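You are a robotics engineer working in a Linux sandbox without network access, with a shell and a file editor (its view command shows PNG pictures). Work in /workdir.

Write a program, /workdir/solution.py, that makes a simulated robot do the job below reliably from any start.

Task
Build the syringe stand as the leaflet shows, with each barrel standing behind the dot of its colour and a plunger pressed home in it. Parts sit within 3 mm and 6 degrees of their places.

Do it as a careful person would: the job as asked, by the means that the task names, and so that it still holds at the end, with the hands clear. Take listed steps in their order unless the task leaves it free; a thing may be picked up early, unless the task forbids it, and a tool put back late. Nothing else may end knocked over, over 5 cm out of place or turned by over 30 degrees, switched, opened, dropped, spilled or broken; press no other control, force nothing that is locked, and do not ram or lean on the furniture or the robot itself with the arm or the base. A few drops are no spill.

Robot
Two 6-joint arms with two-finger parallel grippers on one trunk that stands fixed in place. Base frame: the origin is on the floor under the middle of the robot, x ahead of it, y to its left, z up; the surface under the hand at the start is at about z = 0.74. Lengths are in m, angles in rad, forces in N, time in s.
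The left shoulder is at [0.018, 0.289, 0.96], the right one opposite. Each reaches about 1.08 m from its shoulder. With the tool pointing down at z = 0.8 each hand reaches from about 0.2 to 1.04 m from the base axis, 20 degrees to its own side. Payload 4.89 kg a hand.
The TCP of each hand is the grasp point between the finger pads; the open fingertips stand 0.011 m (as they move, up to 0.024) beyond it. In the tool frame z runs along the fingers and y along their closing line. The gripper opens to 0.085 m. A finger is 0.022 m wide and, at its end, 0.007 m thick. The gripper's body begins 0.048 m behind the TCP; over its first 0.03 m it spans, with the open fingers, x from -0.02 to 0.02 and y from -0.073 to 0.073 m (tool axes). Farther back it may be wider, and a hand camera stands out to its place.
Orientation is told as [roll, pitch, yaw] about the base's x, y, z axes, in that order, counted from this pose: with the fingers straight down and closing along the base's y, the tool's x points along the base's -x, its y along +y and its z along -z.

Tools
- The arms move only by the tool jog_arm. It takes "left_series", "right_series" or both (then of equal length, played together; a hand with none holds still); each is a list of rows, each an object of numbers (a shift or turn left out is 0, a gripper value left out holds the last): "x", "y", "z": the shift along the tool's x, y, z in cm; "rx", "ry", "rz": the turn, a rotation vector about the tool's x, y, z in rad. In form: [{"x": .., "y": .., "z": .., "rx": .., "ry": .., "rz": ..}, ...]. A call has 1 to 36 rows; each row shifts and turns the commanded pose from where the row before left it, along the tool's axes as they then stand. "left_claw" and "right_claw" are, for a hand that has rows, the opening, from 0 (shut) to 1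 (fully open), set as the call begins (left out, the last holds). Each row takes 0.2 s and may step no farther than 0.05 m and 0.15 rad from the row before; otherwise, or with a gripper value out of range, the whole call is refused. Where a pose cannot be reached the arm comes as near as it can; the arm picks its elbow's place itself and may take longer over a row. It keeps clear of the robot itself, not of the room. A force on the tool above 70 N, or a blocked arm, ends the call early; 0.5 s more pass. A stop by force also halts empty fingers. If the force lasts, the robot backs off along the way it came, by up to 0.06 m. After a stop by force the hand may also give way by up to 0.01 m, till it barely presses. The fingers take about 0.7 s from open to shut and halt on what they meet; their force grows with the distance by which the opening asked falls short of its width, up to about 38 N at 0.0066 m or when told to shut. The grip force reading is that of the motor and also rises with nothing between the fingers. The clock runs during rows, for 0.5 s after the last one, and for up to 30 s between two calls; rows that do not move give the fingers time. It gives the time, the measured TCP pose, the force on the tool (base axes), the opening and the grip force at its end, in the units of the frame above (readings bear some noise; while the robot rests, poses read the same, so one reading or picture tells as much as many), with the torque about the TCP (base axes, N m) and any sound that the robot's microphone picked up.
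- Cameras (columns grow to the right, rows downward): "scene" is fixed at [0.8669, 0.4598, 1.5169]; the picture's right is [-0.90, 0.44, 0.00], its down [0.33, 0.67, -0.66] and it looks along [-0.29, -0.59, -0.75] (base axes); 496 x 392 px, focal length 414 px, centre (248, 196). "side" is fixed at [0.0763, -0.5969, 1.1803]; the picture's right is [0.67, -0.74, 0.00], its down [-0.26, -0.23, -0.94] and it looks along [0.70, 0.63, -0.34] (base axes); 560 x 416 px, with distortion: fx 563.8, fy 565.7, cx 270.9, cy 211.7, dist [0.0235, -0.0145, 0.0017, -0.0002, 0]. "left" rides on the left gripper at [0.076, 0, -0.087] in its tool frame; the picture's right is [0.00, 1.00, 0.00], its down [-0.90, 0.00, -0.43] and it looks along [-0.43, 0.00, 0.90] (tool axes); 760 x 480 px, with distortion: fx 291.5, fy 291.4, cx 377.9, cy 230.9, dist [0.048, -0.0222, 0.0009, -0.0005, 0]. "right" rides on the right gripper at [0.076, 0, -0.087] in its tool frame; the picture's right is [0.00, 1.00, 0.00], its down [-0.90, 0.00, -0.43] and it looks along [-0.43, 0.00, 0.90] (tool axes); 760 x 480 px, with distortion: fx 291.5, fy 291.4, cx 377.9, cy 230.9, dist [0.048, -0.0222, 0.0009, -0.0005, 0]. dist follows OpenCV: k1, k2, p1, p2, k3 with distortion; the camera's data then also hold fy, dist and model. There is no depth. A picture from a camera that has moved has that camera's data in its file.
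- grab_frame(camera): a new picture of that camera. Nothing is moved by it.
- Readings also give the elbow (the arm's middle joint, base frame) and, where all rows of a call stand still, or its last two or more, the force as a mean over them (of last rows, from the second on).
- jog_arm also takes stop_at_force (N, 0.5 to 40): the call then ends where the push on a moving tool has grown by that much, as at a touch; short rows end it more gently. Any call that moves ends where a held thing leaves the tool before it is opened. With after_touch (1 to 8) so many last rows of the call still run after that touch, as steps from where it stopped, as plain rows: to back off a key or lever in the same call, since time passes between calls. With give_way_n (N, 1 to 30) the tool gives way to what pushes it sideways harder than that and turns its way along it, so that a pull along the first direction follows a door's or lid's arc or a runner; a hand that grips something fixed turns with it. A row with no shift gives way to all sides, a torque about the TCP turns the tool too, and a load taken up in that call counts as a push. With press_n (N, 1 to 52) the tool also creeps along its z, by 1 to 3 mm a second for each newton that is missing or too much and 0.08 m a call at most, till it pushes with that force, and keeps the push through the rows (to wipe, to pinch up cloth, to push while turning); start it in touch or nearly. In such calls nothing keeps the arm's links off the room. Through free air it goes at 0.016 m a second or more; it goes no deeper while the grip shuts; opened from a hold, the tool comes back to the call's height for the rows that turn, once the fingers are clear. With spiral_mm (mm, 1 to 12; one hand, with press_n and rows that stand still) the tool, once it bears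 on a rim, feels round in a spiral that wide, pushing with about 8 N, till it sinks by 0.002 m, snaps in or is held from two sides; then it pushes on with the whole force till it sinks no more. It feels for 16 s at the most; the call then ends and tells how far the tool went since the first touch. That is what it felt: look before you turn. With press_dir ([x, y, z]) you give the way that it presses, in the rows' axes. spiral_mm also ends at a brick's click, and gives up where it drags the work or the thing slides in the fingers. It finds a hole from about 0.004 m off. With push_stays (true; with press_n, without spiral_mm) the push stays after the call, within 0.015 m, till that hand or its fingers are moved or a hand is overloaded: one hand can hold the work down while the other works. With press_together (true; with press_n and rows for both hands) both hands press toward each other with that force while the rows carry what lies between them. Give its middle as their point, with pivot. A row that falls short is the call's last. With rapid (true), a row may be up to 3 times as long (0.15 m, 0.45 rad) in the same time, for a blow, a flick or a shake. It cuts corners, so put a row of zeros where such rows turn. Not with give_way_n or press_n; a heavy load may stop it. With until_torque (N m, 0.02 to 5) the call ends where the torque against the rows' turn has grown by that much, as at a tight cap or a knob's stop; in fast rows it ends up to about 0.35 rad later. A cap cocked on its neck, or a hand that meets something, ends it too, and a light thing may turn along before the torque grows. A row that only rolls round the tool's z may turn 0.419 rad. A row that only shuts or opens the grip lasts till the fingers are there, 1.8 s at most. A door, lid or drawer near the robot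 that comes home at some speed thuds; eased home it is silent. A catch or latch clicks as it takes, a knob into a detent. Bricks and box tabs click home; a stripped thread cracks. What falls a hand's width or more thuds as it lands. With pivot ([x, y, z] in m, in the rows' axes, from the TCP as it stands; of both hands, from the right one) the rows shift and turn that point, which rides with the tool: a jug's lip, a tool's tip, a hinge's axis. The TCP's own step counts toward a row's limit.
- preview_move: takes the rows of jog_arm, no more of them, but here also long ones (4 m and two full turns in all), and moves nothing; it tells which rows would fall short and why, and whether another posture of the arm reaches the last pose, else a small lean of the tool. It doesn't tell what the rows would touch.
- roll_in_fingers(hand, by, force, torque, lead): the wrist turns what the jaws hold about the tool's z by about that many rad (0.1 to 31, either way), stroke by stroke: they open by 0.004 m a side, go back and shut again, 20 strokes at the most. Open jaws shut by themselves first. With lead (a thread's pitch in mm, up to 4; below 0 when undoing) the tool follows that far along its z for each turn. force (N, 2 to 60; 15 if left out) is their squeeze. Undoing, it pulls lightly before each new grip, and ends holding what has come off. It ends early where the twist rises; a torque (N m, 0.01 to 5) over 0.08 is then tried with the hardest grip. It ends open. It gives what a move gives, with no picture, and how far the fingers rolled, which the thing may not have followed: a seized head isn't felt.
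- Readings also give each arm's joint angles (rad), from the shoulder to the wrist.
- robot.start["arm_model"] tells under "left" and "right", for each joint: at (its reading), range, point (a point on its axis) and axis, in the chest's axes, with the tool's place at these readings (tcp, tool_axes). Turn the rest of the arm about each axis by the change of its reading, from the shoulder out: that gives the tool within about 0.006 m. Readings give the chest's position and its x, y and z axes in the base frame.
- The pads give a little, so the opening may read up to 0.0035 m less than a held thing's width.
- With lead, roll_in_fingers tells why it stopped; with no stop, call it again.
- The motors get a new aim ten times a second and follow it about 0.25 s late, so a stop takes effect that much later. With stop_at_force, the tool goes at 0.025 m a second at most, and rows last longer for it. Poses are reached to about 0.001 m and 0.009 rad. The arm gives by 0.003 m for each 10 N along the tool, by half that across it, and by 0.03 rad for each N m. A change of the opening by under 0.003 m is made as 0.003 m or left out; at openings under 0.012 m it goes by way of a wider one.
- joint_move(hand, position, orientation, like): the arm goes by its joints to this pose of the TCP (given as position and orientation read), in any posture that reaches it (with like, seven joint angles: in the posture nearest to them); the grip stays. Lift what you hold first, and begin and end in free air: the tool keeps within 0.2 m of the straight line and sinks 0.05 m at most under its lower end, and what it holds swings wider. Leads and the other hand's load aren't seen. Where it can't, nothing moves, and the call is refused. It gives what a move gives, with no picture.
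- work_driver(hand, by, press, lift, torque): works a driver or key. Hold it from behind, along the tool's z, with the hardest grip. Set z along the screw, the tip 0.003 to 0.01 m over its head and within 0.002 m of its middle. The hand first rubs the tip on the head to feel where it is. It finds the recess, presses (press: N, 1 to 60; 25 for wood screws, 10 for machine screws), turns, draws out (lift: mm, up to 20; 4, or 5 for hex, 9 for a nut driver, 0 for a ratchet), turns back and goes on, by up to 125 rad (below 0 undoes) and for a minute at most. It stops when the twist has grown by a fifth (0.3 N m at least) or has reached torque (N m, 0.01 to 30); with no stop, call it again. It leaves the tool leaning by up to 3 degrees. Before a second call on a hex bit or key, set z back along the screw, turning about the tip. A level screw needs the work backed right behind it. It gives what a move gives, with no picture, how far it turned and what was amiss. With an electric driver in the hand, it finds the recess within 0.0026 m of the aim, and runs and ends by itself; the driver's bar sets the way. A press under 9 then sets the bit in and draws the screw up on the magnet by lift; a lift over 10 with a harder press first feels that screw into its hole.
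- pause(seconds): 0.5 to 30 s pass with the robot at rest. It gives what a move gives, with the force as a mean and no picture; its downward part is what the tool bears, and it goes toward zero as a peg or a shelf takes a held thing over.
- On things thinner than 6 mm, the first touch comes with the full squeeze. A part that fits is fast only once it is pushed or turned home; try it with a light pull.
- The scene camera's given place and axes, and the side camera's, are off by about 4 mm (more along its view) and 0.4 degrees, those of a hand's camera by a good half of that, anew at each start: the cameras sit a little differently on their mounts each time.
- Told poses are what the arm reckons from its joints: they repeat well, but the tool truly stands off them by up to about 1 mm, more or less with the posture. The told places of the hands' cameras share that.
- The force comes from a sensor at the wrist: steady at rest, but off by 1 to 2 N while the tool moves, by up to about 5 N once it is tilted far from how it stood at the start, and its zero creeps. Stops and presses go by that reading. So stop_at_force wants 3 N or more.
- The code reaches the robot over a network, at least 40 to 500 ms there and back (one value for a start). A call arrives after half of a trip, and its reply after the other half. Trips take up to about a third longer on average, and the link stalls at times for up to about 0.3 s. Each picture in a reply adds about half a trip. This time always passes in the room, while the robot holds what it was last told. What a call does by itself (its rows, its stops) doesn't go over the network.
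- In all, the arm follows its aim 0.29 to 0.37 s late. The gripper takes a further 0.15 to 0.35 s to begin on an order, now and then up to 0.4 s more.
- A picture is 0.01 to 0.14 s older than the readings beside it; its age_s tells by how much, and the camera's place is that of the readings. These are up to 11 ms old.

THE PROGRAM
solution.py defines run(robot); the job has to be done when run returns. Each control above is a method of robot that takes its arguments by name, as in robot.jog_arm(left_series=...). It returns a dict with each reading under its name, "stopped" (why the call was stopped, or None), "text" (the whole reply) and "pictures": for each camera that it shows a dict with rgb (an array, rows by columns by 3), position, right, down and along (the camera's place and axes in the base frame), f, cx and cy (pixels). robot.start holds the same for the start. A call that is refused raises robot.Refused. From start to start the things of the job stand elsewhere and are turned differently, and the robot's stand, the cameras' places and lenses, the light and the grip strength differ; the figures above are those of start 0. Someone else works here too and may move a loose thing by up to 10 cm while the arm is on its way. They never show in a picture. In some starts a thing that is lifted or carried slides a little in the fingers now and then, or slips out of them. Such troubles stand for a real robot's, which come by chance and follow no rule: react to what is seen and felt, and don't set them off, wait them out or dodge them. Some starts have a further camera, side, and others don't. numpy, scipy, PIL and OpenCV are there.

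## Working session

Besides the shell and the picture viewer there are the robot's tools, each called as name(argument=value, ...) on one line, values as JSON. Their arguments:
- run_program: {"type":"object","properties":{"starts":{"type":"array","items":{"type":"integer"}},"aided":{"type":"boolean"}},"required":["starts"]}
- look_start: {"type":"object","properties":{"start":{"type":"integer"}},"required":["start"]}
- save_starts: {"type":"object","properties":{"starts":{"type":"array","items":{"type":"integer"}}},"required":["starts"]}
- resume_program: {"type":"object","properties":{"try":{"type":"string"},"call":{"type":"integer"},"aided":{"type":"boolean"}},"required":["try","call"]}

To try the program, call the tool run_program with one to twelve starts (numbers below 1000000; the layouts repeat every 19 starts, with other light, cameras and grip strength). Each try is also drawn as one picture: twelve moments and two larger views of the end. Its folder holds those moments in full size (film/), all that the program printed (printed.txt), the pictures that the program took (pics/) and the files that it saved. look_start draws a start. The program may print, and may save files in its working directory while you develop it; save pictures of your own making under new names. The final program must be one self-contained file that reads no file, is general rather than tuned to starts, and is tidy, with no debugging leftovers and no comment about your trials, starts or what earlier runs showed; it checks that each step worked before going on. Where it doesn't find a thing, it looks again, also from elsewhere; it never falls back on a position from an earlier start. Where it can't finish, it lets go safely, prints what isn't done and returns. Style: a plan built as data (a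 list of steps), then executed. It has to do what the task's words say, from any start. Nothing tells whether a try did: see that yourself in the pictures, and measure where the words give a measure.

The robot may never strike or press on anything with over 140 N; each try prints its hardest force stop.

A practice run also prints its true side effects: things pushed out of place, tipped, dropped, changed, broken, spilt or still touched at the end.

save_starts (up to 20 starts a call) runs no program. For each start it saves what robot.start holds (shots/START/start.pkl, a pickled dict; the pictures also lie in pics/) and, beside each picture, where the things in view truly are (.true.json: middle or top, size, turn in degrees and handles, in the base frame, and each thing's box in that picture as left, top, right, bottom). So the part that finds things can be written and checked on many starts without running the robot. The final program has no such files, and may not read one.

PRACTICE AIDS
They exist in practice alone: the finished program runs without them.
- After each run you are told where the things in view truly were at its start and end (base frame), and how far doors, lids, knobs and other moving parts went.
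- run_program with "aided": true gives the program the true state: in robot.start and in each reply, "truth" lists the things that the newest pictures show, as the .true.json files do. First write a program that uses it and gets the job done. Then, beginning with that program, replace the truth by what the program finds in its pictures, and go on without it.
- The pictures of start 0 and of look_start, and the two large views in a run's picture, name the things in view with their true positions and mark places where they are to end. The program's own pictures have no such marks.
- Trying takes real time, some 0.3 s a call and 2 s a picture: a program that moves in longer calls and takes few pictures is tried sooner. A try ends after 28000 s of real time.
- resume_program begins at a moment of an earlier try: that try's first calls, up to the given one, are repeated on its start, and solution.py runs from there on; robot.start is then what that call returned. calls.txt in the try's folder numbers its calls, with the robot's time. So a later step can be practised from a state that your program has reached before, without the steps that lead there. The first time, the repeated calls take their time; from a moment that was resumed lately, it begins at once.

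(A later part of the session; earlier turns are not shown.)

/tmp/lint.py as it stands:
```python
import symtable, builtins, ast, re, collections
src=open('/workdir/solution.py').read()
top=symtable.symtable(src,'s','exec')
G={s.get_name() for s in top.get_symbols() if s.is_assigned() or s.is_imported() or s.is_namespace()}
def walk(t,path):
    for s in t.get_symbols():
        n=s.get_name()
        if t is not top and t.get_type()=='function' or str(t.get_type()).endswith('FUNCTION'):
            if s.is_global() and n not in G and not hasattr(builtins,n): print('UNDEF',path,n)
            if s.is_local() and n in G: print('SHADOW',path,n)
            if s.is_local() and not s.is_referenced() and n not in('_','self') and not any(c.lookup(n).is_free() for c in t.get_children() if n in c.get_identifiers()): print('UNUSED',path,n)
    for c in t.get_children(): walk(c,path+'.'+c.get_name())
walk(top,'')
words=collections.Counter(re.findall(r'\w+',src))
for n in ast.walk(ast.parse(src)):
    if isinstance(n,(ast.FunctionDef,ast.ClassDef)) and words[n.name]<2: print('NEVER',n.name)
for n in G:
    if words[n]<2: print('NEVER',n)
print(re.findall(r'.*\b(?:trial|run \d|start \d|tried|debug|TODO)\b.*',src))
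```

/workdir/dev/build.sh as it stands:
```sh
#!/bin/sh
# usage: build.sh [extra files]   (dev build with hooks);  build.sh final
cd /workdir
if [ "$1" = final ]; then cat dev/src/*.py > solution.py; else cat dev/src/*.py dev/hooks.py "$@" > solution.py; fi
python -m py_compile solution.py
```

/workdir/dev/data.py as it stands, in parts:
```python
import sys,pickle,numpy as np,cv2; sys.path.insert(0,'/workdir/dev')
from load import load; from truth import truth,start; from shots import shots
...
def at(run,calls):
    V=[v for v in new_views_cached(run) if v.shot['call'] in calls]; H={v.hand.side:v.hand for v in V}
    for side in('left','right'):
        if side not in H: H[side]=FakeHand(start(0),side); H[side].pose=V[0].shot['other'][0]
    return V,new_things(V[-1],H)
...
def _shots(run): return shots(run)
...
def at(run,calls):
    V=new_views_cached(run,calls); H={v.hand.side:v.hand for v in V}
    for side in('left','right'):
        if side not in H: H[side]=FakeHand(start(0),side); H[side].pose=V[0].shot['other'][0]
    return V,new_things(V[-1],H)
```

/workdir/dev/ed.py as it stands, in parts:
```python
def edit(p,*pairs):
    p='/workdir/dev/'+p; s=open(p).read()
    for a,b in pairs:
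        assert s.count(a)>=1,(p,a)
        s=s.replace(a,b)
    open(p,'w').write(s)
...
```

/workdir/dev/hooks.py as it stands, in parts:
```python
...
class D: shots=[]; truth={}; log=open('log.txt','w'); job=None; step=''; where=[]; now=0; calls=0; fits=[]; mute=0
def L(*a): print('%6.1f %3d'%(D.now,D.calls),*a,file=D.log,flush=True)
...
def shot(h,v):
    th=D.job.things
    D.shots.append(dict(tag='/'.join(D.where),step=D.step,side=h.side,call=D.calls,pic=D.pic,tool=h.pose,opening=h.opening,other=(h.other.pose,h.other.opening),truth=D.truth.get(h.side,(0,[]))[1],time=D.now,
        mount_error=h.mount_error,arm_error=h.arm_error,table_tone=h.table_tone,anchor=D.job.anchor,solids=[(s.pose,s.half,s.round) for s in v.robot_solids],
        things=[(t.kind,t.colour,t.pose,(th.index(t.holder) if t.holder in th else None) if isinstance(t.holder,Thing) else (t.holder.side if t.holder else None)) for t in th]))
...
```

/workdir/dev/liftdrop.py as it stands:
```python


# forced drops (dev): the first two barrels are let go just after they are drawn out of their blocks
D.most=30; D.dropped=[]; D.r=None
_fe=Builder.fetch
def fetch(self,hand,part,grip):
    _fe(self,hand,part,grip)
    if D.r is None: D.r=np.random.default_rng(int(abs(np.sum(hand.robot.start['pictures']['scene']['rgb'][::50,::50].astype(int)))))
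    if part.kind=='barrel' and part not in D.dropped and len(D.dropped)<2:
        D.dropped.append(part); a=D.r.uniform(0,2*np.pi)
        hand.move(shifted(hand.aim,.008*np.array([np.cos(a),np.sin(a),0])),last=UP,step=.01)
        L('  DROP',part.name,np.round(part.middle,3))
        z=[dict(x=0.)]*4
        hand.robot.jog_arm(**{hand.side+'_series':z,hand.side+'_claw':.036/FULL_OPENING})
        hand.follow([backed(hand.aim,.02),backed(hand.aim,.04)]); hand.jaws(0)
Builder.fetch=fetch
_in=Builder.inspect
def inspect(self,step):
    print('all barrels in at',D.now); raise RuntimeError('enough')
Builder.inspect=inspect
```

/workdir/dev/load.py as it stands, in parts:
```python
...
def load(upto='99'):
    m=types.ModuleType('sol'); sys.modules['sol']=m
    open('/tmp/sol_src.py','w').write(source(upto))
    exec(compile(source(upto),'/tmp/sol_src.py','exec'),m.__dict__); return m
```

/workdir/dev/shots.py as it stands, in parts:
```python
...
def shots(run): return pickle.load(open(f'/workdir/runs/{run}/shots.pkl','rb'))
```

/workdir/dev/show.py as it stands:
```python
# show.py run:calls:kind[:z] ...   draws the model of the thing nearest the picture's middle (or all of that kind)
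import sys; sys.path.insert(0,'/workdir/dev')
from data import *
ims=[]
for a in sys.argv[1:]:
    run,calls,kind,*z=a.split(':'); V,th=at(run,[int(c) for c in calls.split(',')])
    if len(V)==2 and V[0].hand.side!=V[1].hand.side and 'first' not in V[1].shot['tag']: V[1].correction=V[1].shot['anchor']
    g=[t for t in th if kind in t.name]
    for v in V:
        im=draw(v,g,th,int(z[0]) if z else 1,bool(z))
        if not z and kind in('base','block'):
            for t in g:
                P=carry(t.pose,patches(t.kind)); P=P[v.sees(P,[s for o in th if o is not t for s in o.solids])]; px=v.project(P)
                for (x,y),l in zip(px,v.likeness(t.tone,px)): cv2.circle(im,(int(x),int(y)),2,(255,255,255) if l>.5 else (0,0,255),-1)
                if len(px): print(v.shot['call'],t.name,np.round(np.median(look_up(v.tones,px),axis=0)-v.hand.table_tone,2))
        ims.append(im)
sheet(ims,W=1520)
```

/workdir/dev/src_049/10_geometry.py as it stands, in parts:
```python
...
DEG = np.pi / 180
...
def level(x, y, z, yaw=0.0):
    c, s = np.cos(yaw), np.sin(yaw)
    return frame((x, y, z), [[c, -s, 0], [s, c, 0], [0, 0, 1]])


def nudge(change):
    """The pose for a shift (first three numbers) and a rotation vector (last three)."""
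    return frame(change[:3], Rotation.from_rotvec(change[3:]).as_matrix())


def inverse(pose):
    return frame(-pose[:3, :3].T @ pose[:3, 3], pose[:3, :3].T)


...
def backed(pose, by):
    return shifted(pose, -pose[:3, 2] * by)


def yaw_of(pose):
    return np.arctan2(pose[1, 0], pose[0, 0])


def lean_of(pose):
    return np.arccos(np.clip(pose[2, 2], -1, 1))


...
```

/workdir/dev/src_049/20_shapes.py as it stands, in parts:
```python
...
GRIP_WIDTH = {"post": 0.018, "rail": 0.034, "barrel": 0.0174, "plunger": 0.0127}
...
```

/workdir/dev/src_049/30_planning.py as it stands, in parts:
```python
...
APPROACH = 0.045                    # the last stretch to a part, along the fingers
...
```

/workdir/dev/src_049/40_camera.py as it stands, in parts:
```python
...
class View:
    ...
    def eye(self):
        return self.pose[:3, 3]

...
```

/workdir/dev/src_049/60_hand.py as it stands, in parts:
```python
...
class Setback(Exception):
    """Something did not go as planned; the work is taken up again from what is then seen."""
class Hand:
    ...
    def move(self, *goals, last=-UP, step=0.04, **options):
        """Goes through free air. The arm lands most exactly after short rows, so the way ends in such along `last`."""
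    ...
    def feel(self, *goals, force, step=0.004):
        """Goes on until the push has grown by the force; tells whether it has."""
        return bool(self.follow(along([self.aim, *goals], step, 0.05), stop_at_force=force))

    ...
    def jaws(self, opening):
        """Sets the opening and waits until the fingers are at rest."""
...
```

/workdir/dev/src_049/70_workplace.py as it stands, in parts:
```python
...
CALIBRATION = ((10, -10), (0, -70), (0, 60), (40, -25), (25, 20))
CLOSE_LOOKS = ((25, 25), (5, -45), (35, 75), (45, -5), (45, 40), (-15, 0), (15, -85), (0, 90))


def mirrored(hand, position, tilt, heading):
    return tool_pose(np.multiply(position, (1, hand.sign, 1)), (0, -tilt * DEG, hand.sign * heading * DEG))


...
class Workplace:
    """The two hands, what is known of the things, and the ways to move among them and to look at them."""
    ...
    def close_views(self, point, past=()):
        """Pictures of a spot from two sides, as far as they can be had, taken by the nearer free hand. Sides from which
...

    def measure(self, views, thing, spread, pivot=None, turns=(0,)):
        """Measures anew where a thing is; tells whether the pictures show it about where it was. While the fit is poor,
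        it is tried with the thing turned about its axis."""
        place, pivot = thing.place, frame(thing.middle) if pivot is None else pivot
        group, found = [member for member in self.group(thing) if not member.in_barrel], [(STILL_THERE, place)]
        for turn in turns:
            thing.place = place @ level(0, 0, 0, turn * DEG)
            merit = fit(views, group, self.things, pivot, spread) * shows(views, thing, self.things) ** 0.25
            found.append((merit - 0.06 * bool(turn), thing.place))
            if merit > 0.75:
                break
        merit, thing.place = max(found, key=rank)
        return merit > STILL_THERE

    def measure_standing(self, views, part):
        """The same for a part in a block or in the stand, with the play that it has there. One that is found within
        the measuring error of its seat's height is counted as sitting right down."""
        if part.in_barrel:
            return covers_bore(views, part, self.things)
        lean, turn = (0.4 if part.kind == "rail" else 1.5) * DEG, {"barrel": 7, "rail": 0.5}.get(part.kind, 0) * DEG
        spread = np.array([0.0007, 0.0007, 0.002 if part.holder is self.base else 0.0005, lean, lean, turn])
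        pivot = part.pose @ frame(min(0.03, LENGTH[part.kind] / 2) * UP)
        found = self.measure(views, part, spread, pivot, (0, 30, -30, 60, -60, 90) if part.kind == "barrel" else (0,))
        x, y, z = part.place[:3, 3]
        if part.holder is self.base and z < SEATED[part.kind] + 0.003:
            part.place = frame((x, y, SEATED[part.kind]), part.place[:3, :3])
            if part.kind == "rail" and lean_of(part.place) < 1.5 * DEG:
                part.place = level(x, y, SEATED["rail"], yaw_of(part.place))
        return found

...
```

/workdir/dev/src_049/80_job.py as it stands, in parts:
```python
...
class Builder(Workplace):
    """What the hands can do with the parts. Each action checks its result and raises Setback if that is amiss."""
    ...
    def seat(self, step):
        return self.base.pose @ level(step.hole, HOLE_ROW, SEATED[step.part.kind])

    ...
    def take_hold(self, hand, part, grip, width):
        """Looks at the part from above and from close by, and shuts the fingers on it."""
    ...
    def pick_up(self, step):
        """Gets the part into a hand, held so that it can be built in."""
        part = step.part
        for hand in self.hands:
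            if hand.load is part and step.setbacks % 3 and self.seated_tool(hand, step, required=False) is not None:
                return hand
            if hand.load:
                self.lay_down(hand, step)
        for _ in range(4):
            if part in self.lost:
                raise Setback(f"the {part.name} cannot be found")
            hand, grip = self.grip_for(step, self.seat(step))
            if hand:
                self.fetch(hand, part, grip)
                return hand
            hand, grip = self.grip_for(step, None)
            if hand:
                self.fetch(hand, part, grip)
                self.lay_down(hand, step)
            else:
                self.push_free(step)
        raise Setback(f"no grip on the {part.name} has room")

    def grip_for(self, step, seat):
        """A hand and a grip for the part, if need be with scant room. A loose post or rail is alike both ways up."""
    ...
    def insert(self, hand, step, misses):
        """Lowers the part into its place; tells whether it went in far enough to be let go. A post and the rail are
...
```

```bash
cd /workdir/dev && cat > /tmp/e.py <<'E'
import sys; sys.path.insert(0,'/workdir/dev')
from ed import edit
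edit('src/70_workplace.py',
('''CLOSE_LOOKS = ((25, 25), (5, -45), (35, 75), (45, -5), (45, 40), (-15, 0), (15, -85), (0, 90))
''','''CLOSE_LOOKS = ((25, 25), (5, -45), (35, 75), (45, -5), (45, 40), (-15, 0), (15, -85), (0, 90))
# How a barrel may stand otherwise than thought: turned in its hole, or in a block also leaning on its neck.
TURNED = [level(0, 0, 0, turn * DEG) for turn in (30, -30, 60, -60, 90)]
LEANING = [level(0, 0, 0.024, turn) @ nudge([0, 0, 0, 12 * DEG, 0, 0]) @ level(0, 0, -0.024, -turn)
           for turn in np.arange(0, 360, 30) * DEG]
'''),
('''    def measure(self, views, thing, spread, pivot=None, turns=(0,)):
        """Measures anew where a thing is; tells whether the pictures show it about where it was. While the fit is poor,
        it is tried with the thing turned about its axis."""''',
'''    def measure(self, views, thing, spread, pivot=None, guesses=()):
        """Measures anew where a thing is; tells whether the pictures show it about where it was. While the fit is poor,
        it is tried with the thing moved by one guess after another."""'''),
('''        for turn in turns:
            thing.place = place @ level(0, 0, 0, turn * DEG)
''','''        for tries, guess in enumerate((np.eye(4), *guesses)):
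            thing.place = place @ guess
'''),
('0.06 * bool(turn)','0.06 * bool(tries)'),
('''        found = self.measure(views, part, spread, pivot, (0, 30, -30, 60, -60, 90) if part.kind == "barrel" else (0,))
''','''        guesses = TURNED if part.holder is self.base else TURNED + LEANING
        found = self.measure(views, part, spread, pivot, guesses if part.kind == "barrel" else ())
'''))
edit('src/80_job.py',
('''                raise Setback(f"the {part.name} cannot be found")
''','''                raise Setback(f"the {part.name} cannot be found")
            if step.setbacks and part.kind == "barrel" and part.stand and (views := self.close_views(part.middle)):
                self.measure_standing(views, part)      # it may have been knocked askew
'''))
E
python /tmp/e.py && cat > t_lean.py <<'E'
import os; os.environ['UPTO']='79'
import sys,glob,time; sys.path.insert(0,'/workdir/dev')
from data import *
def W(th):
    w=Workplace.__new__(Workplace); w.things=th; w.base=th[0]; return w
def test(run,calls,name):
    V,th=at(run,calls); p=[t for t in th if t.name==name][0]; w=W(th); t0=time.process_time()
    r=w.measure_standing(V,p); u=min([u for u in V[-1].shot['truth'] if u['name']=='syringe barrel'],key=lambda u:np.linalg.norm(u['centre']-p.middle))
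    print(run,calls,name,r,'lean %.1f/%s'%(lean_of(p.pose)/DEG,u['tilt']),np.round((p.middle-u['centre'])*1e3,1),'%.1fs'%(time.process_time()-t0))
test('049_start3132',[138,140],'green barrel')
test('049_start3132',[240],'green barrel')
test('049_start3132',[143,146],'green barrel')
test('049_start3132',[393,395],'green barrel')
test('049_start3132',[376,379],'green barrel')
E
python t_lean.py; cat load.py; grep -n "def at" -A16 data.py
```

```text
049_start3132 [138, 140] green barrel True lean 11.8/13 [ 0.6  0.8 -1.5] 1.3s
049_start3132 [240] green barrel True lean 11.8/13 [ 0.8  0.3 -1.6] 0.8s
049_start3132 [143, 146] green barrel False lean 0.0/13 [ 6.5  4.2 -1.1] 0.4s
049_start3132 [393, 395] green barrel True lean 0.6/0 [ 1.2  0.8 -0.1] 0.2s
049_start3132 [376, 379] green barrel True lean 11.7/0 [-5.2 -2.6 -0.4] 3.2s
import glob,sys,types
def source(upto='99'):
    return ''.join(open(f).read() for f in sorted(glob.glob('/workdir/dev/src/*.py')) if f.split('/')[-1][:2]<=upto)
def load(upto='99'):
    m=types.ModuleType('sol'); sys.modules['sol']=m
    open('/tmp/sol_src.py','w').write(source(upto))
    exec(compile(source(upto),'/tmp/sol_src.py','exec'),m.__dict__); return m
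76:def at(run,calls):
77-    V=[v for v in new_views_cached(run) if v.shot['call'] in calls]; H={v.hand.side:v.hand for v in V}
78-    for side in('left','right'):
79-        if side not in H: H[side]=FakeHand(start(0),side); H[side].pose=V[0].shot['other'][0]
80-    return V,new_things(V[-1],H)
81-import functools
82-@functools.lru_cache(2)
83-def _shots(run): return shots(run)
84-def new_views_cached(run,calls=None):
85-    class Lazy(list): pass
86-    s=int(run.split('start')[1]); st=start(s%19); out=[]
87-    for sh in _shots(run):
88-        if calls is not None and sh['call'] not in calls: continue
89-        h=FakeHand(st,sh['side']); h.opening=sh['opening']; h.pose=sh['tool']; h.mount=inverse(h.pose)@shifted(camera_pose(sh['pic']),sh.get('arm_error',np.zeros(3))); h.mount_error=sh['mount_error']; h.table_tone=sh['table_tone']; h.middle=0; h.arm_error=sh.get('arm_error',np.zeros(3))
90-        v=View(sh['pic'],h,[Solid(p,hf,r) for p,hf,r in sh['solids']]); v.shot=sh; out.append(v)
91-    return out
92:def at(run,calls):
93-    V=new_views_cached(run,calls); H={v.hand.side:v.hand for v in V}
94-    for side in('left','right'):
95-        if side not in H: H[side]=FakeHand(start(0),side); H[side].pose=V[0].shot['other'][0]
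96-    return V,new_things(V[-1],H)
```

```bash
cd /workdir/dev && cat > t_lean2.py <<'E'
import os; os.environ['UPTO']='79'
import sys,glob,time; sys.path.insert(0,'/workdir/dev')
from data import *
from data import _shots
def W(th):
    w=Workplace.__new__(Workplace); w.things=th; w.base=th[0]; return w
n=0
for run in sorted(glob.glob('/workdir/runs/04[1-59]_*')):
    run=os.path.basename(run)
    if not os.path.exists(f'/workdir/runs/{run}/shots.pkl'): continue
    S=[s for s in _shots(run) if s['tag'].endswith('take_hold/look') or s['tag'].endswith('take_hold')]
    S=[s for s in S if 'barrel' in s['step'] and 'build' in s['step']]
    for a,b in zip(S,S[1:]):
        if b['call']-a['call']>4: continue
        V,th=at(run,[a['call'],b['call']]); name=a['step'].split('the ')[1]
        p=[t for t in th if t.name==name]
        if not p or not p[0].stand: continue
        p=p[0]; w=W(th); t0=time.process_time()
        for VV in (V,V[:1]):
            pl=p.place; r=w.measure_standing(VV,p); n+=1
            if lean_of(p.pose)>4*DEG or not r: print(run,a['call'],name,len(VV),r,'lean %.1f'%(lean_of(p.pose)/DEG),flush=True)
            p.place=pl
print(n)
E
timeout 560 python t_lean2.py
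```

```text
049_start3132 376 green barrel 2 True lean 11.7
049_start3132 376 green barrel 1 True lean 11.7
410
```

```bash
cd /workdir/dev && sed -e '/^_in=Builder.inspect/,$d' liftdrop.py > liftdrop2.py && cat > lean.py <<'E'


# forced lean (dev): before the first try at each barrel it is tipped in its hole; the belief stays upright
D.most=30; D.leaned=[]; D.r2=np.random.default_rng(5)
_pu=Builder.pick_up
def pick_up(self,step):
    part=step.part
    if part.kind=='barrel' and part.stand and part not in D.leaned and not any(h.load for h in self.hands):
        D.leaned.append(part); place=part.place
        hand,grip=self.grip_for(step,self.seat(step))
        self.take_hold(hand,part,grip,GRIP_WIDTH['barrel'])
        h=yaw_of(inverse(part.pose)@hand.aim)+D.r2.uniform(-1.2,1.2)
        toward=-(inverse(part.pose)@hand.aim)[:3,2]; a=np.arctan2(toward[1],toward[0])+D.r2.uniform(-1.5,1.5)+np.pi/2
        P=part.pose; T=lambda k: P@level(0,0,.024+.0015*k,a)@nudge([0,0,0,13*DEG*k,0,0])@level(0,0,-.024,-a)@inverse(P)@A
        A=hand.aim
        hand.feel(T(.5),T(1),force=5)
        hand.jaws(.03); hand.move(backed(hand.aim,APPROACH),last=-hand.aim[:3,2],step=.01)
        part.place=place; L('  LEANED',part.name)
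    return _pu(self,step)
Builder.pick_up=pick_up
E
./build.sh dev/lean.py && python /tmp/lint.py | head
```

```text
SHADOW .level x
SHADOW .level y
SHADOW .between turn
UNUSED .along step
SHADOW .along turn
UNUSED .along turn
SHADOW .box x
SHADOW .box y
SHADOW .placed_solids kind
UNUSED .placed_solids pose
```

run_program(starts=[3140,3141,3142], aided=true)

```text
start 3140: the program ran to its end; ended at 1218 s after 490 calls; force stops 0; side effects: none; picture: runs/050_start3140/film.png
truly, at the start (base frame, m): syringe stand base middle [0.705, 0.078, 0.758], turned -86.0 degrees; stand post middle [0.624, 0.308, 0.797], turned -78.0 degrees; stand post middle [0.694, -0.155, 0.797], turned -103.0 degrees; stand rail middle [0.593, 0.05, 0.757], turned -96.0 degrees; syringe barrel middle [0.741, -0.191, 0.805], turned -13.0 degrees; syringe barrel middle [0.72, 0.355, 0.805], turned -78.0 degrees; syringe barrel middle [0.801, -0.154, 0.805], turned -103.0 degrees; syringe barrel middle [0.682, 0.296, 0.805], turned 12.0 degrees; syringe plunger middle [0.79, -0.202, 0.794], turned -103.0 degrees; syringe plunger middle [0.731, 0.306, 0.794], turned -78.0 degrees; syringe plunger middle [0.753, -0.142, 0.794], turned -103.0 degrees; syringe plunger middle [0.671, 0.344, 0.794], turned -78.0 degrees; drying block middle [0.674, 0.32, 0.758], turned -78.0 degrees; drying block middle [0.745, -0.166, 0.758], turned -103.0 degrees; rail rest middle [0.593, 0.05, 0.746], turned -96.0 degrees; syringe leaflet middle [0.907, 0.204, 0.873], turned -85.0 degrees
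truly, at the end (base frame, m): syringe stand base middle [0.705, 0.078, 0.758], turned -86.0 degrees; stand post middle [0.708, 0.19, 0.797], turned -86.0 degrees; stand post middle [0.723, -0.034, 0.797], turned -118.0 degrees; stand rail middle [0.716, 0.078, 0.823], turned -86.0 degrees; syringe barrel middle [0.711, 0.147, 0.805], turned 94.0 degrees; syringe barrel middle [0.714, 0.101, 0.805], turned -86.0 degrees; syringe barrel middle [0.717, 0.056, 0.805], turned 97.0 degrees; syringe barrel middle [0.72, 0.01, 0.805], turned -85.0 degrees; syringe plunger middle [0.72, 0.01, 0.83], turned -117.0 degrees; syringe plunger middle [0.711, 0.147, 0.83], turned -72.0 degrees; syringe plunger middle [0.717, 0.056, 0.83], turned -98.0 degrees; syringe plunger middle [0.714, 0.101, 0.83], turned -61.0 degrees; drying block middle [0.674, 0.32, 0.758], turned -78.0 degrees
Setback while trying to build in the green barrel: the block is not where it was.
Setback while trying to build in the green barrel: the left hand has no place to watch from.
Setback while trying to build in the green barrel: the left hand has no place to watch from.
Setback while trying to build in the green barrel: there is no free way for the right hand.
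Setback while trying to build in the green barrel: the left hand has no place to watch from.
Setback while trying to build in the green barrel: the left hand has no place to watch from.
The stand is built.
VERDICT True po1.0 po1.0 ra1.2 ba1.1/0 ba1.0/0 ba0.7/3 ba0.6/1 pl1.0 pl0.9 pl0.5 pl0.4

start 3141: the program ran to its end; ended at 1227 s after 488 calls; force stops 0; side effects: none; picture: runs/050_start3141/film.png
truly, at the start (base frame, m): syringe stand base middle [0.668, -0.072, 0.758], turned 90.0 degrees; stand post middle [0.588, 0.169, 0.797], turned -103.0 degrees; stand post middle [0.6, -0.351, 0.797], turned -71.0 degrees; stand rail middle [0.509, -0.057, 0.757], turned -84.0 degrees; syringe barrel middle [0.659, -0.356, 0.805], turned 19.0 degrees; syringe barrel middle [0.695, 0.17, 0.805], turned -103.0 degrees; syringe barrel middle [0.689, -0.293, 0.805], turned -71.0 degrees; syringe barrel middle [0.635, 0.133, 0.805], turned -13.0 degrees; syringe plunger middle [0.706, -0.34, 0.794], turned -71.0 degrees; syringe plunger middle [0.684, 0.122, 0.794], turned -103.0 degrees; syringe plunger middle [0.642, -0.309, 0.794], turned -71.0 degrees; syringe plunger middle [0.646, 0.181, 0.794], turned -103.0 degrees; drying block middle [0.639, 0.157, 0.758], turned -103.0 degrees; drying block middle [0.649, -0.334, 0.758], turned -71.0 degrees; rail rest middle [0.509, -0.057, 0.746], turned -84.0 degrees
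truly, at the end (base frame, m): syringe stand base middle [0.668, -0.072, 0.758], turned 90.0 degrees; stand post middle [0.659, 0.04, 0.797], turned -90.0 degrees; stand post middle [0.658, -0.184, 0.797], turned -75.0 degrees; stand rail middle [0.658, -0.072, 0.823], turned -90.0 degrees; syringe barrel middle [0.658, -0.141, 0.805], turned -89.0 degrees; syringe barrel middle [0.658, -0.096, 0.805], turned 90.0 degrees; syringe barrel middle [0.658, -0.049, 0.805], turned -89.0 degrees; syringe barrel middle [0.658, -0.003, 0.805], turned -89.0 degrees; syringe plunger middle [0.658, -0.141, 0.83], turned -54.0 degrees; syringe plunger middle [0.658, -0.003, 0.83], turned -105.0 degrees; syringe plunger middle [0.658, -0.096, 0.83], turned -74.0 degrees; syringe plunger middle [0.658, -0.049, 0.83], turned -103.0 degrees; drying block middle [0.648, -0.334, 0.758], turned -71.0 degrees; drying block middle [0.638, 0.158, 0.758], turned -102.0 degrees
Setback while trying to build in the red barrel: the red barrel is not where it was.
Setback while trying to build in the yellow barrel: the left hand did not get where it should: stopped in row 13 (left hand): the force on the tool changed by as much as was asked; the commanded pose now lies on the row's line, as far along as the tool got.
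The stand is built.
VERDICT True po0.3 po1.0 ra0.0 ba0.5/1 ba1.1/0 ba0.5/1 ba0.5/1 pl0.2 pl1.0 pl0.2 pl0.2

start 3142: the program ran to its end; ended at 1149 s after 483 calls; force stops 0; side effects: none; picture: runs/050_start3142/film.png
truly, at the start (base frame, m): syringe stand base middle [0.752, 0.032, 0.758], turned -75.0 degrees; stand post middle [0.633, 0.26, 0.797], turned -65.0 degrees; stand post middle [0.668, -0.187, 0.797], turned -112.0 degrees; stand rail middle [0.579, 0.046, 0.757], turned -120.0 degrees; syringe barrel middle [0.709, -0.23, 0.805], turned -22.0 degrees; syringe barrel middle [0.718, 0.326, 0.805], turned -65.0 degrees; syringe barrel middle [0.774, -0.202, 0.805], turned -112.0 degrees; syringe barrel middle [0.693, 0.259, 0.805], turned 25.0 degrees; syringe plunger middle [0.755, -0.248, 0.794], turned -112.0 degrees; syringe plunger middle [0.738, 0.28, 0.794], turned -65.0 degrees; syringe plunger middle [0.727, -0.184, 0.794], turned -112.0 degrees; syringe plunger middle [0.672, 0.305, 0.794], turned -65.0 degrees; drying block middle [0.681, 0.281, 0.758], turned -65.0 degrees; drying block middle [0.716, -0.206, 0.758], turned -112.0 degrees; rail rest middle [0.579, 0.046, 0.746], turned -120.0 degrees
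truly, at the end (base frame, m): syringe stand base middle [0.752, 0.032, 0.758], turned -76.0 degrees; stand post middle [0.734, 0.143, 0.797], turned -73.0 degrees; stand post middle [0.789, -0.074, 0.797], turned -107.0 degrees; stand rail middle [0.762, 0.035, 0.823], turned 105.0 degrees; syringe barrel middle [0.744, 0.102, 0.805], turned -77.0 degrees; syringe barrel middle [0.755, 0.057, 0.805], turned -75.0 degrees; syringe barrel middle [0.767, 0.012, 0.805], turned 104.0 degrees; syringe barrel middle [0.779, -0.032, 0.805], turned -76.0 degrees; syringe plunger middle [0.779, -0.032, 0.83], turned -93.0 degrees; syringe plunger middle [0.744, 0.102, 0.83], turned -91.0 degrees; syringe plunger middle [0.767, 0.012, 0.83], turned -98.0 degrees; syringe plunger middle [0.755, 0.057, 0.83], turned -94.0 degrees; drying block middle [0.681, 0.281, 0.758], turned -66.0 degrees
Setback while trying to build in the green barrel: the right hand did not get where it should: stopped in row 14 (right hand): the force on the tool changed by as much as was asked; the commanded pose now lies on the row's line, as far along as the tool got.
The stand is built.
VERDICT True po0.7 po0.4 ra0.7 ba1.3/-1 ba1.3/1 ba0.6/0 ba0.9/0 pl1.2 pl1.2 pl0.4 pl0.8
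```

```bash
cd /workdir && for s in 3140 3141 3142; do echo == $s; grep -n "LEANED\|!!!!\|lean [0-9][0-9]\.\|/1[0-9]\|== build in the .* barrel" runs/050_start$s/log.txt | cut -c1-150; done
```

```text
== 3140
70: 263.6 106 == build in the red barrel -0.069
76: 298.2 118   LEANED red barrel
80: 313.1 124     track rr red barrel q 0.77 c 0.93 turn7 err   6.3  -0.0  -2.6 rel   4.3  -0.8  -1.8 dyaw -6.3 lean 15.0/14  
100: 372.2 148 == build in the blue barrel 0.069
106: 406.7 160   LEANED blue barrel
125: 461.4 183 == build in the green barrel 0.023
128: 477.2 187 !!!! track the block is not where it was fits [0.79 0.4  0.68]
135: 497.3 198 == build in the green barrel 0.023
136: 515.0 203     track rr green barrel q 0.83 c 0.86 turn7 err   1.3   1.9  -2.0 rel  -0.2   1.4  -1.7 dyaw -3.7 lean 13.2/13  
140: 530.7 209     track rr green barrel q 0.84 c 0.92 err   1.2   3.2  -1.7 rel  -0.4   2.7  -1.4 dyaw -2.4 lean 13.3/13  
143: 549.2 214 !!!! watch the left hand has no place to watch from fits [0.92 0.84 0.92]
150: 562.3 220 == build in the green barrel 0.023
152: 572.2 222 !!!! watch the left hand has no place to watch from fits [0.94 0.59 0.95]
159: 585.4 228 == build in the green barrel 0.023
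161: 585.4 228 !!!! travel there is no free way for the right hand fits [0.95 0.61 0.95]
168: 602.3 234 == build in the green barrel 0.023
170: 612.0 236 !!!! watch the left hand has no place to watch from fits [0.94 0.62 0.94]
177: 624.9 242 == build in the green barrel 0.023
179: 634.9 244 !!!! watch the left hand has no place to watch from fits [0.94 0.57 0.94]
186: 648.0 250 == build in the green barrel 0.023
194: 692.6 264   sought green barrel err   0.9   1.6   0.5 dyaw 0.1 lean 89.2/89 [ 0.576 -0.285  0.749] [0.15 0.15 0.26 0.13 0.13 0.17]
196: 703.1 267     track r green barrel q 0.95 c 0.76 err   0.9   1.4   0.6 dyaw 0.2 lean 89.2/89  
197: 711.2 270     track r green barrel q 0.88 c 0.79 err   1.2   1.4   0.5 dyaw 0.3 lean 89.2/89  
215: 756.7 290 == build in the yellow barrel -0.023
222: 790.0 302   LEANED yellow barrel
== 3141
70: 285.2 107 == build in the blue barrel 0.069
76: 318.8 118   LEANED blue barrel
80: 333.8 124     track ll blue barrel q 0.66 c 0.63 turn6 err   1.1  -7.8  -0.8 rel   0.8  -6.6  -0.7 dyaw 4.5 lean 12.0/0  
98: 387.8 144 == build in the red barrel -0.069
104: 423.0 156   LEANED red barrel
109: 437.0 162 !!!! track the red barrel is not where it was fits [0.73 0.24 0.53]
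119: 472.3 178 == build in the red barrel -0.069
139: 540.6 205 == build in the yellow barrel -0.023
145: 574.9 217   LEANED yellow barrel
149: 588.4 222 !!!! travel the left hand did not get where it should: stopped in row 13 (left hand): the force on the tool changed by as much as was a
156: 609.8 233 == build in the yellow barrel -0.023
157: 622.4 238     track ll yellow barrel q 0.77 c 0.98 turn6 err   0.7  -1.6  -2.9 rel   0.3  -0.4  -2.3 dyaw -3.1 lean 12.3/13  
161: 643.6 245     track rr yellow barrel q 0.86 c 0.95 err   0.8  -0.8  -1.8 rel   0.3   0.3  -1.2 dyaw 1.1 lean 14.0/13  
176: 687.1 261 == build in the green barrel 0.023
183: 716.5 272   LEANED green barrel
== 3142
70: 273.0 108 == build in the red barrel -0.069
76: 306.4 120   LEANED red barrel
80: 320.2 126     track rr red barrel q 0.79 c 0.97 turn8 err   0.5   1.3  -2.2 rel   0.6   0.3  -2.4 dyaw 1.6 lean 12.5/14  
95: 363.3 143 == build in the blue barrel 0.069
101: 399.6 155   LEANED blue barrel
123: 466.3 182 == build in the green barrel 0.023
129: 497.9 194   LEANED green barrel
133: 510.8 199 !!!! travel the right hand did not get where it should: stopped in row 14 (right hand): the force on the tool changed by as much as was
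140: 531.0 210 == build in the green barrel 0.023
141: 542.5 215     track rr green barrel q 0.71 c 0.95 turn6 err   1.5   0.3  -2.1 rel   0.7  -0.6  -1.6 dyaw -1.5 lean 12.3/13  
145: 558.8 221     track rr green barrel q 0.79 c 0.97 err   0.5   1.6  -2.0 rel  -0.2   0.7  -1.6 dyaw 1.7 lean 13.2/13  
160: 606.4 239 == build in the yellow barrel -0.023
166: 639.3 251   LEANED yellow barrel
```

```bash
cd /workdir && sed -n 125,215p runs/050_start3140/log.txt | cut -c1-170 | grep -v 'track lrlr\|track ll base\|track ll block\|track ll leaf'; python dev/show.py 050_start3140:187:block 050_start3140:203:green 050_start3140:206:green 050_start3140:209:green
```

```text
 461.4 183 == build in the green barrel 0.023
 461.4 183   fetch right 0.795 -0.150 0.837 r0 t40 h-14 ahead 12.0
 477.2 187     track r block q 0.40 c 0.68 err  -0.7   6.8  -0.2 dyaw 15.4  MISSING
 477.2 187 !!!! track the block is not where it was fits [0.79 0.4  0.68]
 477.2 187   recover
 484.5 190   take_stock
 497.3 198 == build in the green barrel 0.023
 515.0 203     track rr green barrel q 0.83 c 0.86 turn7 err   1.3   1.9  -2.0 rel  -0.2   1.4  -1.7 dyaw -3.7 lean 13.2/13  
 515.0 203   fetch right 0.791 -0.178 0.831 r-16 t34 h89 ahead 12.0
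 524.1 206     track r block q 0.72 c 0.95 err   1.2   1.9   0.0 dyaw -0.6  
 530.7 209     track r block q 0.78 c 0.92 err   1.0   1.6   0.2 dyaw -0.6  
 530.7 209     track rr green barrel q 0.84 c 0.92 err   1.2   3.2  -1.7 rel  -0.4   2.7  -1.4 dyaw -2.4 lean 13.3/13  
 536.2 211   fetched op 0.0172
 538.2 212   bring
 549.2 214 !!!! watch the left hand has no place to watch from fits [0.92 0.84 0.92]
 549.2 214   recover
 555.9 216   take_stock
 562.3 220 == build in the green barrel 0.023
 562.3 220   bring
 572.2 222 !!!! watch the left hand has no place to watch from fits [0.94 0.59 0.95]
 572.2 222   recover
 579.0 224   take_stock
 585.4 228 == build in the green barrel 0.023
 585.4 228   lay_down
 585.4 228 !!!! travel there is no free way for the right hand fits [0.95 0.61 0.95]
 585.4 228   recover
 595.9 230   take_stock
 602.3 234 == build in the green barrel 0.023
 602.3 234   bring
 612.0 236 !!!! watch the left hand has no place to watch from fits [0.94 0.62 0.94]
 612.0 236   recover
 618.7 238   take_stock
 624.9 242 == build in the green barrel 0.023
 624.9 242   bring
 634.9 244 !!!! watch the left hand has no place to watch from fits [0.94 0.57 0.94]
 634.9 244   recover
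 641.5 246   take_stock
 648.0 250 == build in the green barrel 0.023
 648.0 250   lay_down
 665.1 253       * 10 (right hand): F  [1.0, 0.3, 0.2] [0.5992, -0.2997, 0.7631]
 682.8 260     lines 0.92 [ 0.591 -0.287  0.749] [-1.   -0.09  0.  ] 0.05 [ 0.731 -0.049  0.78 ] [-0.82 -0.47  0.33]
 692.6 264     lines 0.93 [ 0.591 -0.288  0.749] [1.   0.09 0.  ] 0.02 [ 0.62  -0.309  0.69 ] [ 0.71  0.63 -0.32]
 692.6 264     loose 0.80
 692.6 264     loose 0.06
 692.6 264     lines 0.71 [ 0.557 -0.288  0.749] [ 1.   -0.05  0.  ] 0.04 [ 0.697 -0.053  0.789] [-0.98  0.07  0.16]
 692.6 264   sought green barrel err   0.9   1.6   0.5 dyaw 0.1 lean 89.2/89 [ 0.576 -0.285  0.749] [0.15 0.15 0.26 0.13 0.13 0.17]
 692.6 264   fetch right 0.621 -0.284 0.769 r0 t-24 h2 ahead 20.5
 703.1 267     track r green barrel q 0.95 c 0.76 err   0.9   1.4   0.6 dyaw 0.2 lean 89.2/89  
 711.2 270     track r green barrel q 0.88 c 0.79 err   1.2   1.4   0.5 dyaw 0.3 lean 89.2/89  
 716.6 272   fetched op 0.0172
 718.6 273   bring
 731.1 276     watch 0.765 0.237 1.085 r0 t40 h-105
 731.1 278     track l base q 0.89 c 0.69 err   1.2   1.6  -0.7 dyaw -0.4  
 731.1 278     track r base q 0.89 c 0.00 err   1.2   1.6  -0.7 dyaw -0.4  MISSING
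 731.1 278     track rl rail q 0.92 c 0.86 err   0.7   1.5  -0.1 rel  -0.4  -0.1   0.6 dyaw -0.6 lean 0.1/0  
 731.1 278     load 12 q [0.89 0.86 0.9  0.86 0.89 0.86 0.9  0.86] moved 0.9 0.9 err   0.6   2.0   0.3 rel  -0.5   0.4   0.9 dyaw -1.1 lean 0.8/0 op 0.0172 mid 2.2
 731.1 278   line_up
 738.5 282     track rl base q 0.84 c 0.59 err   1.3   1.7  -0.1 dyaw -0.5  
 738.5 282     load 12 q [0.85 0.85 0.85 0.85 0.85 0.85 0.86 0.85] moved 0.6 0.2 err   1.2   1.7  -0.5 rel  -0.1  -0.0  -0.4 dyaw -0.8 lean 0.3/1 op 0.0172 mid 2.2
 747.5 283       * 36 (right hand): F  [2.6, -1.4, 2.0] [0.7002, 0.0568, 0.8591]
 750.2 286     track rl base q 0.87 c 0.66 err   1.6   1.6   0.5 dyaw -0.5  
 750.2 286     load 12 q [0.94 0.77 0.94 0.77 0.75 0.77 0.93 0.76] moved 0.5 0.3 err   1.2   1.6   0.5 rel  -0.4  -0.1   0.0 dyaw -0.6 lean 0.4/1 op 0.0172 mid 2.2
 750.2 286   insert True 0.701 0.056 0.854 r-1 t64 h-1 height 2.5
 750.2 286   let_go
 756.7 290     track rl base q 0.89 c 0.73 err   1.5   1.5   0.5 dyaw -0.5  
 756.7 290     track rl green barrel q 0.81 c 0.83 err   1.2   2.1  -0.0 rel  -0.4   0.6  -0.5 dyaw 8.3 lean 0.2/0 skew -1.2 
 756.7 290 == build in the yellow barrel -0.023
187 block [-0.39 -0.03 -0.21]
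```

View /workdir/view/a.png

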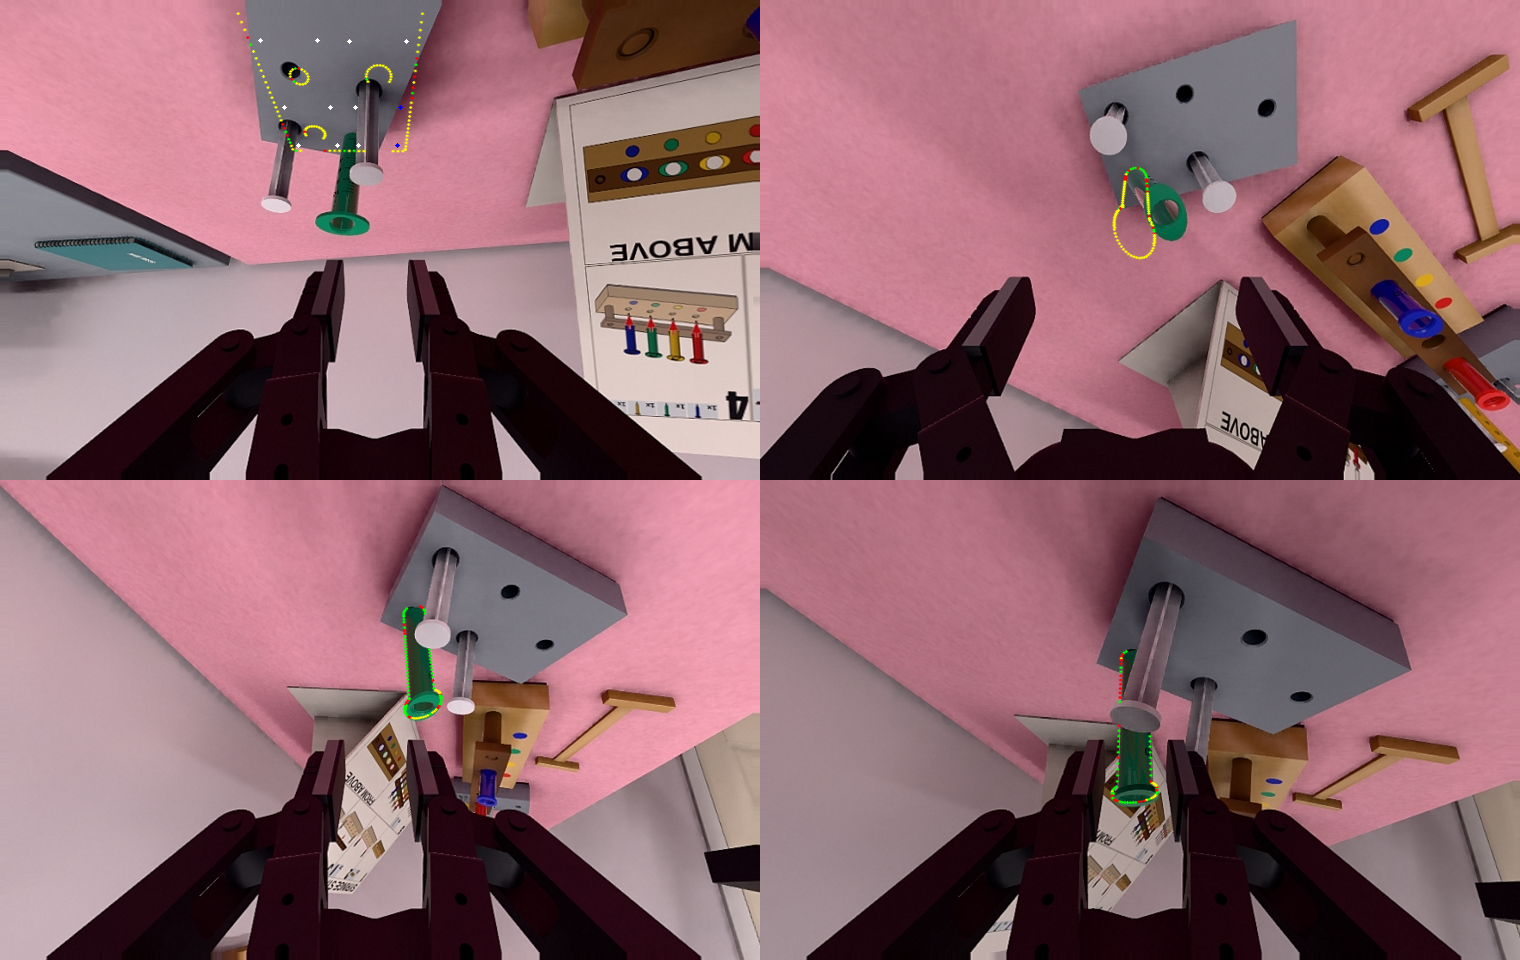

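```bash
cd /workdir && cat > /tmp/g.py <<'E'
import sys,pickle; import numpy as np
S=pickle.load(open('/workdir/runs/050_start3140/shots.pkl','rb')); last=None
for s in S:
    b=[(u['centre'],u['yaw']) for u in s['truth'] if u['name']=='drying block' and u['centre'][1]<0]
    g=[(u['centre'],u['tilt']) for u in s['truth'] if u['name']=='syringe barrel' and u['centre'][1]<-0.1]
    if b and (b,g)!=last: print(s['call'],s['step'],b,g); last=(b,g)
    if s['call']>230: break
E
python /tmp/g.py; sed -n 70,100p runs/050_start3140/log.txt | cut -c1-160
```

```text
4  [([0.745, -0.166, 0.758], -103.0)] [([0.741, -0.191, 0.805], 0), ([0.801, -0.154, 0.805], 0)]
121 build in the red barrel [([0.745, -0.166, 0.758], -103.0)] [([0.735, -0.197, 0.806], 13), ([0.801, -0.154, 0.805], 0)]
124 build in the red barrel [([0.745, -0.166, 0.758], -103.0)] [([0.736, -0.198, 0.806], 14), ([0.801, -0.154, 0.805], 0)]
131 build in the red barrel [([0.747, -0.171, 0.758], -119.0)] [([0.797, -0.174, 0.806], 13)]
 263.6 106 == build in the red barrel -0.069
 263.6 106   fetch right 0.734 -0.186 0.842 r0 t50 h-21 ahead 12.0
 279.1 110     track r block q 0.96 c 0.95 err   0.9   1.5  -0.0 dyaw -0.5  
 284.9 113     track r block q 0.94 c 0.95 err   1.1   1.6   0.1 dyaw -0.6  
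 284.9 113     track rr red barrel q 0.95 c 0.86 err   1.5   1.5  -0.4 rel  -0.4   0.7   0.4 dyaw 0.5 lean 1.5/0  
 290.4 115   fetched op 0.0172
 298.2 118   LEANED red barrel
 298.2 118   fetch right 0.734 -0.186 0.843 r0 t50 h-21 ahead 12.0
 307.4 121     track r block q 0.81 c 0.90 err   1.1   1.7  -0.4 dyaw -0.6  
 313.1 124     track r block q 0.72 c 0.89 err   1.3   1.8  -0.2 dyaw -0.6  
 313.1 124     track rr red barrel q 0.77 c 0.93 turn7 err   6.3  -0.0  -2.6 rel   4.3  -0.8  -1.8 dyaw -6.3 lean 15.0/14  
 322.9 126   fetched op 0.0172
 324.8 127   bring
 337.4 130     watch 0.526 0.147 1.084 r0 t40 h0
 337.4 132     track l base q 0.98 c 0.94 err   2.0   0.7  -1.0 dyaw -0.7  
 337.4 132     track r base q 0.88 c 0.87 err   0.9   1.3   0.2 dyaw -0.5  
 337.4 132     track rl rail q 0.91 c 0.95 err   0.2   1.8   0.0 rel  -0.6   0.5  -0.2 dyaw -0.6 lean 0.0/0  
 337.4 132     load 12 q [0.95 0.93 0.85 0.94 0.95 0.93 0.95 0.93] moved 4.8 1.4 err   0.2   0.6   0.9 rel  -0.6  -0.8   0.7 dyaw -6.1 lean 1.4/2 op 0.0172 mid 
 337.4 132   line_up
 344.8 136     track rl base q 0.96 c 0.95 err   0.5   1.4   0.5 dyaw -0.4  
 344.8 136     load 12 q [0.84 0.96 0.83 0.96 0.84 0.96 0.84 0.96] moved 0.6 0.5 err   0.6   1.1   0.2 rel   0.1  -0.3  -0.3 dyaw -6.4 lean 0.6/1 op 0.0172 mid 
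 347.5 139     track rl base q 0.97 c 0.96 err   0.6   1.4   0.3 dyaw -0.4  
 347.5 139     load 12 q [0.87 0.96 0.87 0.96 0.87 0.96 0.87 0.96] moved 0.1 0.5 err   0.3   0.6   0.5 rel  -0.3  -0.8   0.1 dyaw -5.2 lean 0.3/1 op 0.0172 mid 
 353.3 140       * 20 (right hand): F  [1.3, -0.5, -0.2] [0.7097, 0.1367, 0.8888]
 365.8 144     track rl base q 0.95 c 0.96 err   0.7   1.4   0.4 dyaw -0.4  
 365.8 144     load 12 q [0.87 0.83 0.87 0.83 0.87 0.83 0.89 0.83] moved 2.0 1.1 err   0.6   1.9   0.3 rel  -0.2   0.4  -0.0 dyaw -4.6 lean 0.6/1 op 0.0172 mid 
 365.8 144   insert True 0.712 0.137 0.855 r-1 t52 h85 height 15.5
 365.8 144   let_go
 372.2 148     track rl base q 0.94 c 0.96 err   0.8   1.3   0.5 dyaw -0.4  
 372.2 148     track rl red barrel q 0.88 c 0.61 err   0.9   1.9   0.2 rel   0.1   0.7  -0.3 dyaw -1.5 lean 0.3/0 skew -0.1 
 372.2 148 == build in the blue barrel 0.069
```

```bash
cd /workdir/dev && cat > t_lean3.py <<'E'
import os; os.environ['UPTO']='79'
import sys,glob,time; sys.path.insert(0,'/workdir/dev')
from data import *
from data import _shots
def W(th):
    w=Workplace.__new__(Workplace); w.things=th; w.base=th[0]; return w
for run in sorted(glob.glob('/workdir/runs/050_*')):
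    run=os.path.basename(run)
    S=[s for s in _shots(run) if 'barrel' in s['step'] and 'build' in s['step'] and ('take_hold' in s['tag'] or s['tag'].startswith('build_in/close_views'))]
    for a,b in zip(S,S[1:]):
        if b['call']-a['call']>3 or a['tag']!=b['tag']: continue
        V,th=at(run,[a['call'],b['call']]); name=a['step'].split('the ')[1]
        p=[t for t in th if t.name==name]
        if not p or not p[0].stand: continue
        p=p[0]; w=W(th); t0=time.process_time()
        u=min([u for u in V[-1].shot['truth'] if u['name']=='syringe barrel'],key=lambda u:np.linalg.norm(u['centre']-p.middle))
        u0=min([u for u in V[0].shot['truth'] if u['name']=='syringe barrel'],key=lambda u:np.linalg.norm(u['centre']-p.middle))
        if u['tilt']<4: continue
        l0=lean_of(p.pose); r=w.measure_standing(V,p)
        print(run,a['call'],a['tag'],name,r,'from %.0f lean %.1f/%s/%s'%(l0/DEG,lean_of(p.pose)/DEG,u0['tilt'],u['tilt']),np.round((p.middle-u['centre'])*1e3,1),'%.1fs'%(time.process_time()-t0),flush=True)
E
python t_lean3.py; sed -i 's/            if merit > 0.75:/            if merit > 0.75 and not tries:/' src/70_workplace.py; grep -n "0.75 and" src/70_workplace.py; python t_lean3.py
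```

```text
050_start3140 121 build_in/take_hold red barrel True from 0 lean 13.6/13/14 [ 4.   1.4 -3.2] 1.4s
050_start3140 201 build_in/close_views green barrel True from 0 lean 13.2/13/13 [ 1.3  1.9 -2. ] 1.5s
050_start3140 206 build_in/take_hold green barrel True from 13 lean 13.4/13/13 [ 1.2  3.6 -1.8] 0.2s
050_start3141 236 build_in/close_views yellow barrel True from 0 lean 12.3/13/13 [ 0.7 -1.6 -2.9] 1.2s
050_start3141 242 build_in/take_hold yellow barrel True from 12 lean 14.2/13/13 [ 0.8 -0.7 -2.1] 0.2s
050_start3142 123 build_in/take_hold red barrel True from 0 lean 13.5/13/14 [-0.3  0.3 -2.4] 1.5s
050_start3142 213 build_in/close_views green barrel True from 0 lean 12.3/13/13 [ 1.5  0.3 -2.1] 3.1s
050_start3142 218 build_in/take_hold green barrel True from 12 lean 13.4/13/13 [ 0.5  1.7 -2.2] 0.2s
223:            if merit > 0.75 and not tries:
050_start3140 121 build_in/take_hold red barrel True from 0 lean 13.0/13/14 [ 2.   2.3 -2. ] 3.3s
050_start3140 201 build_in/close_views green barrel True from 0 lean 13.2/13/13 [ 1.3  1.9 -2. ] 3.0s
050_start3140 206 build_in/take_hold green barrel True from 13 lean 13.4/13/13 [ 1.2  3.6 -1.8] 0.2s
050_start3141 236 build_in/close_views yellow barrel True from 0 lean 12.3/13/13 [ 0.7 -1.6 -2.9] 2.6s
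050_start3141 242 build_in/take_hold yellow barrel True from 12 lean 14.2/13/13 [ 0.8 -0.7 -2.1] 0.2s
050_start3142 123 build_in/take_hold red barrel True from 0 lean 13.5/13/14 [-0.3  0.3 -2.4] 2.8s
050_start3142 213 build_in/close_views green barrel True from 0 lean 12.3/13/13 [ 1.5  0.3 -2.1] 2.6s
050_start3142 218 build_in/take_hold green barrel True from 12 lean 13.4/13/13 [ 0.5  1.7 -2.2] 0.2s
```

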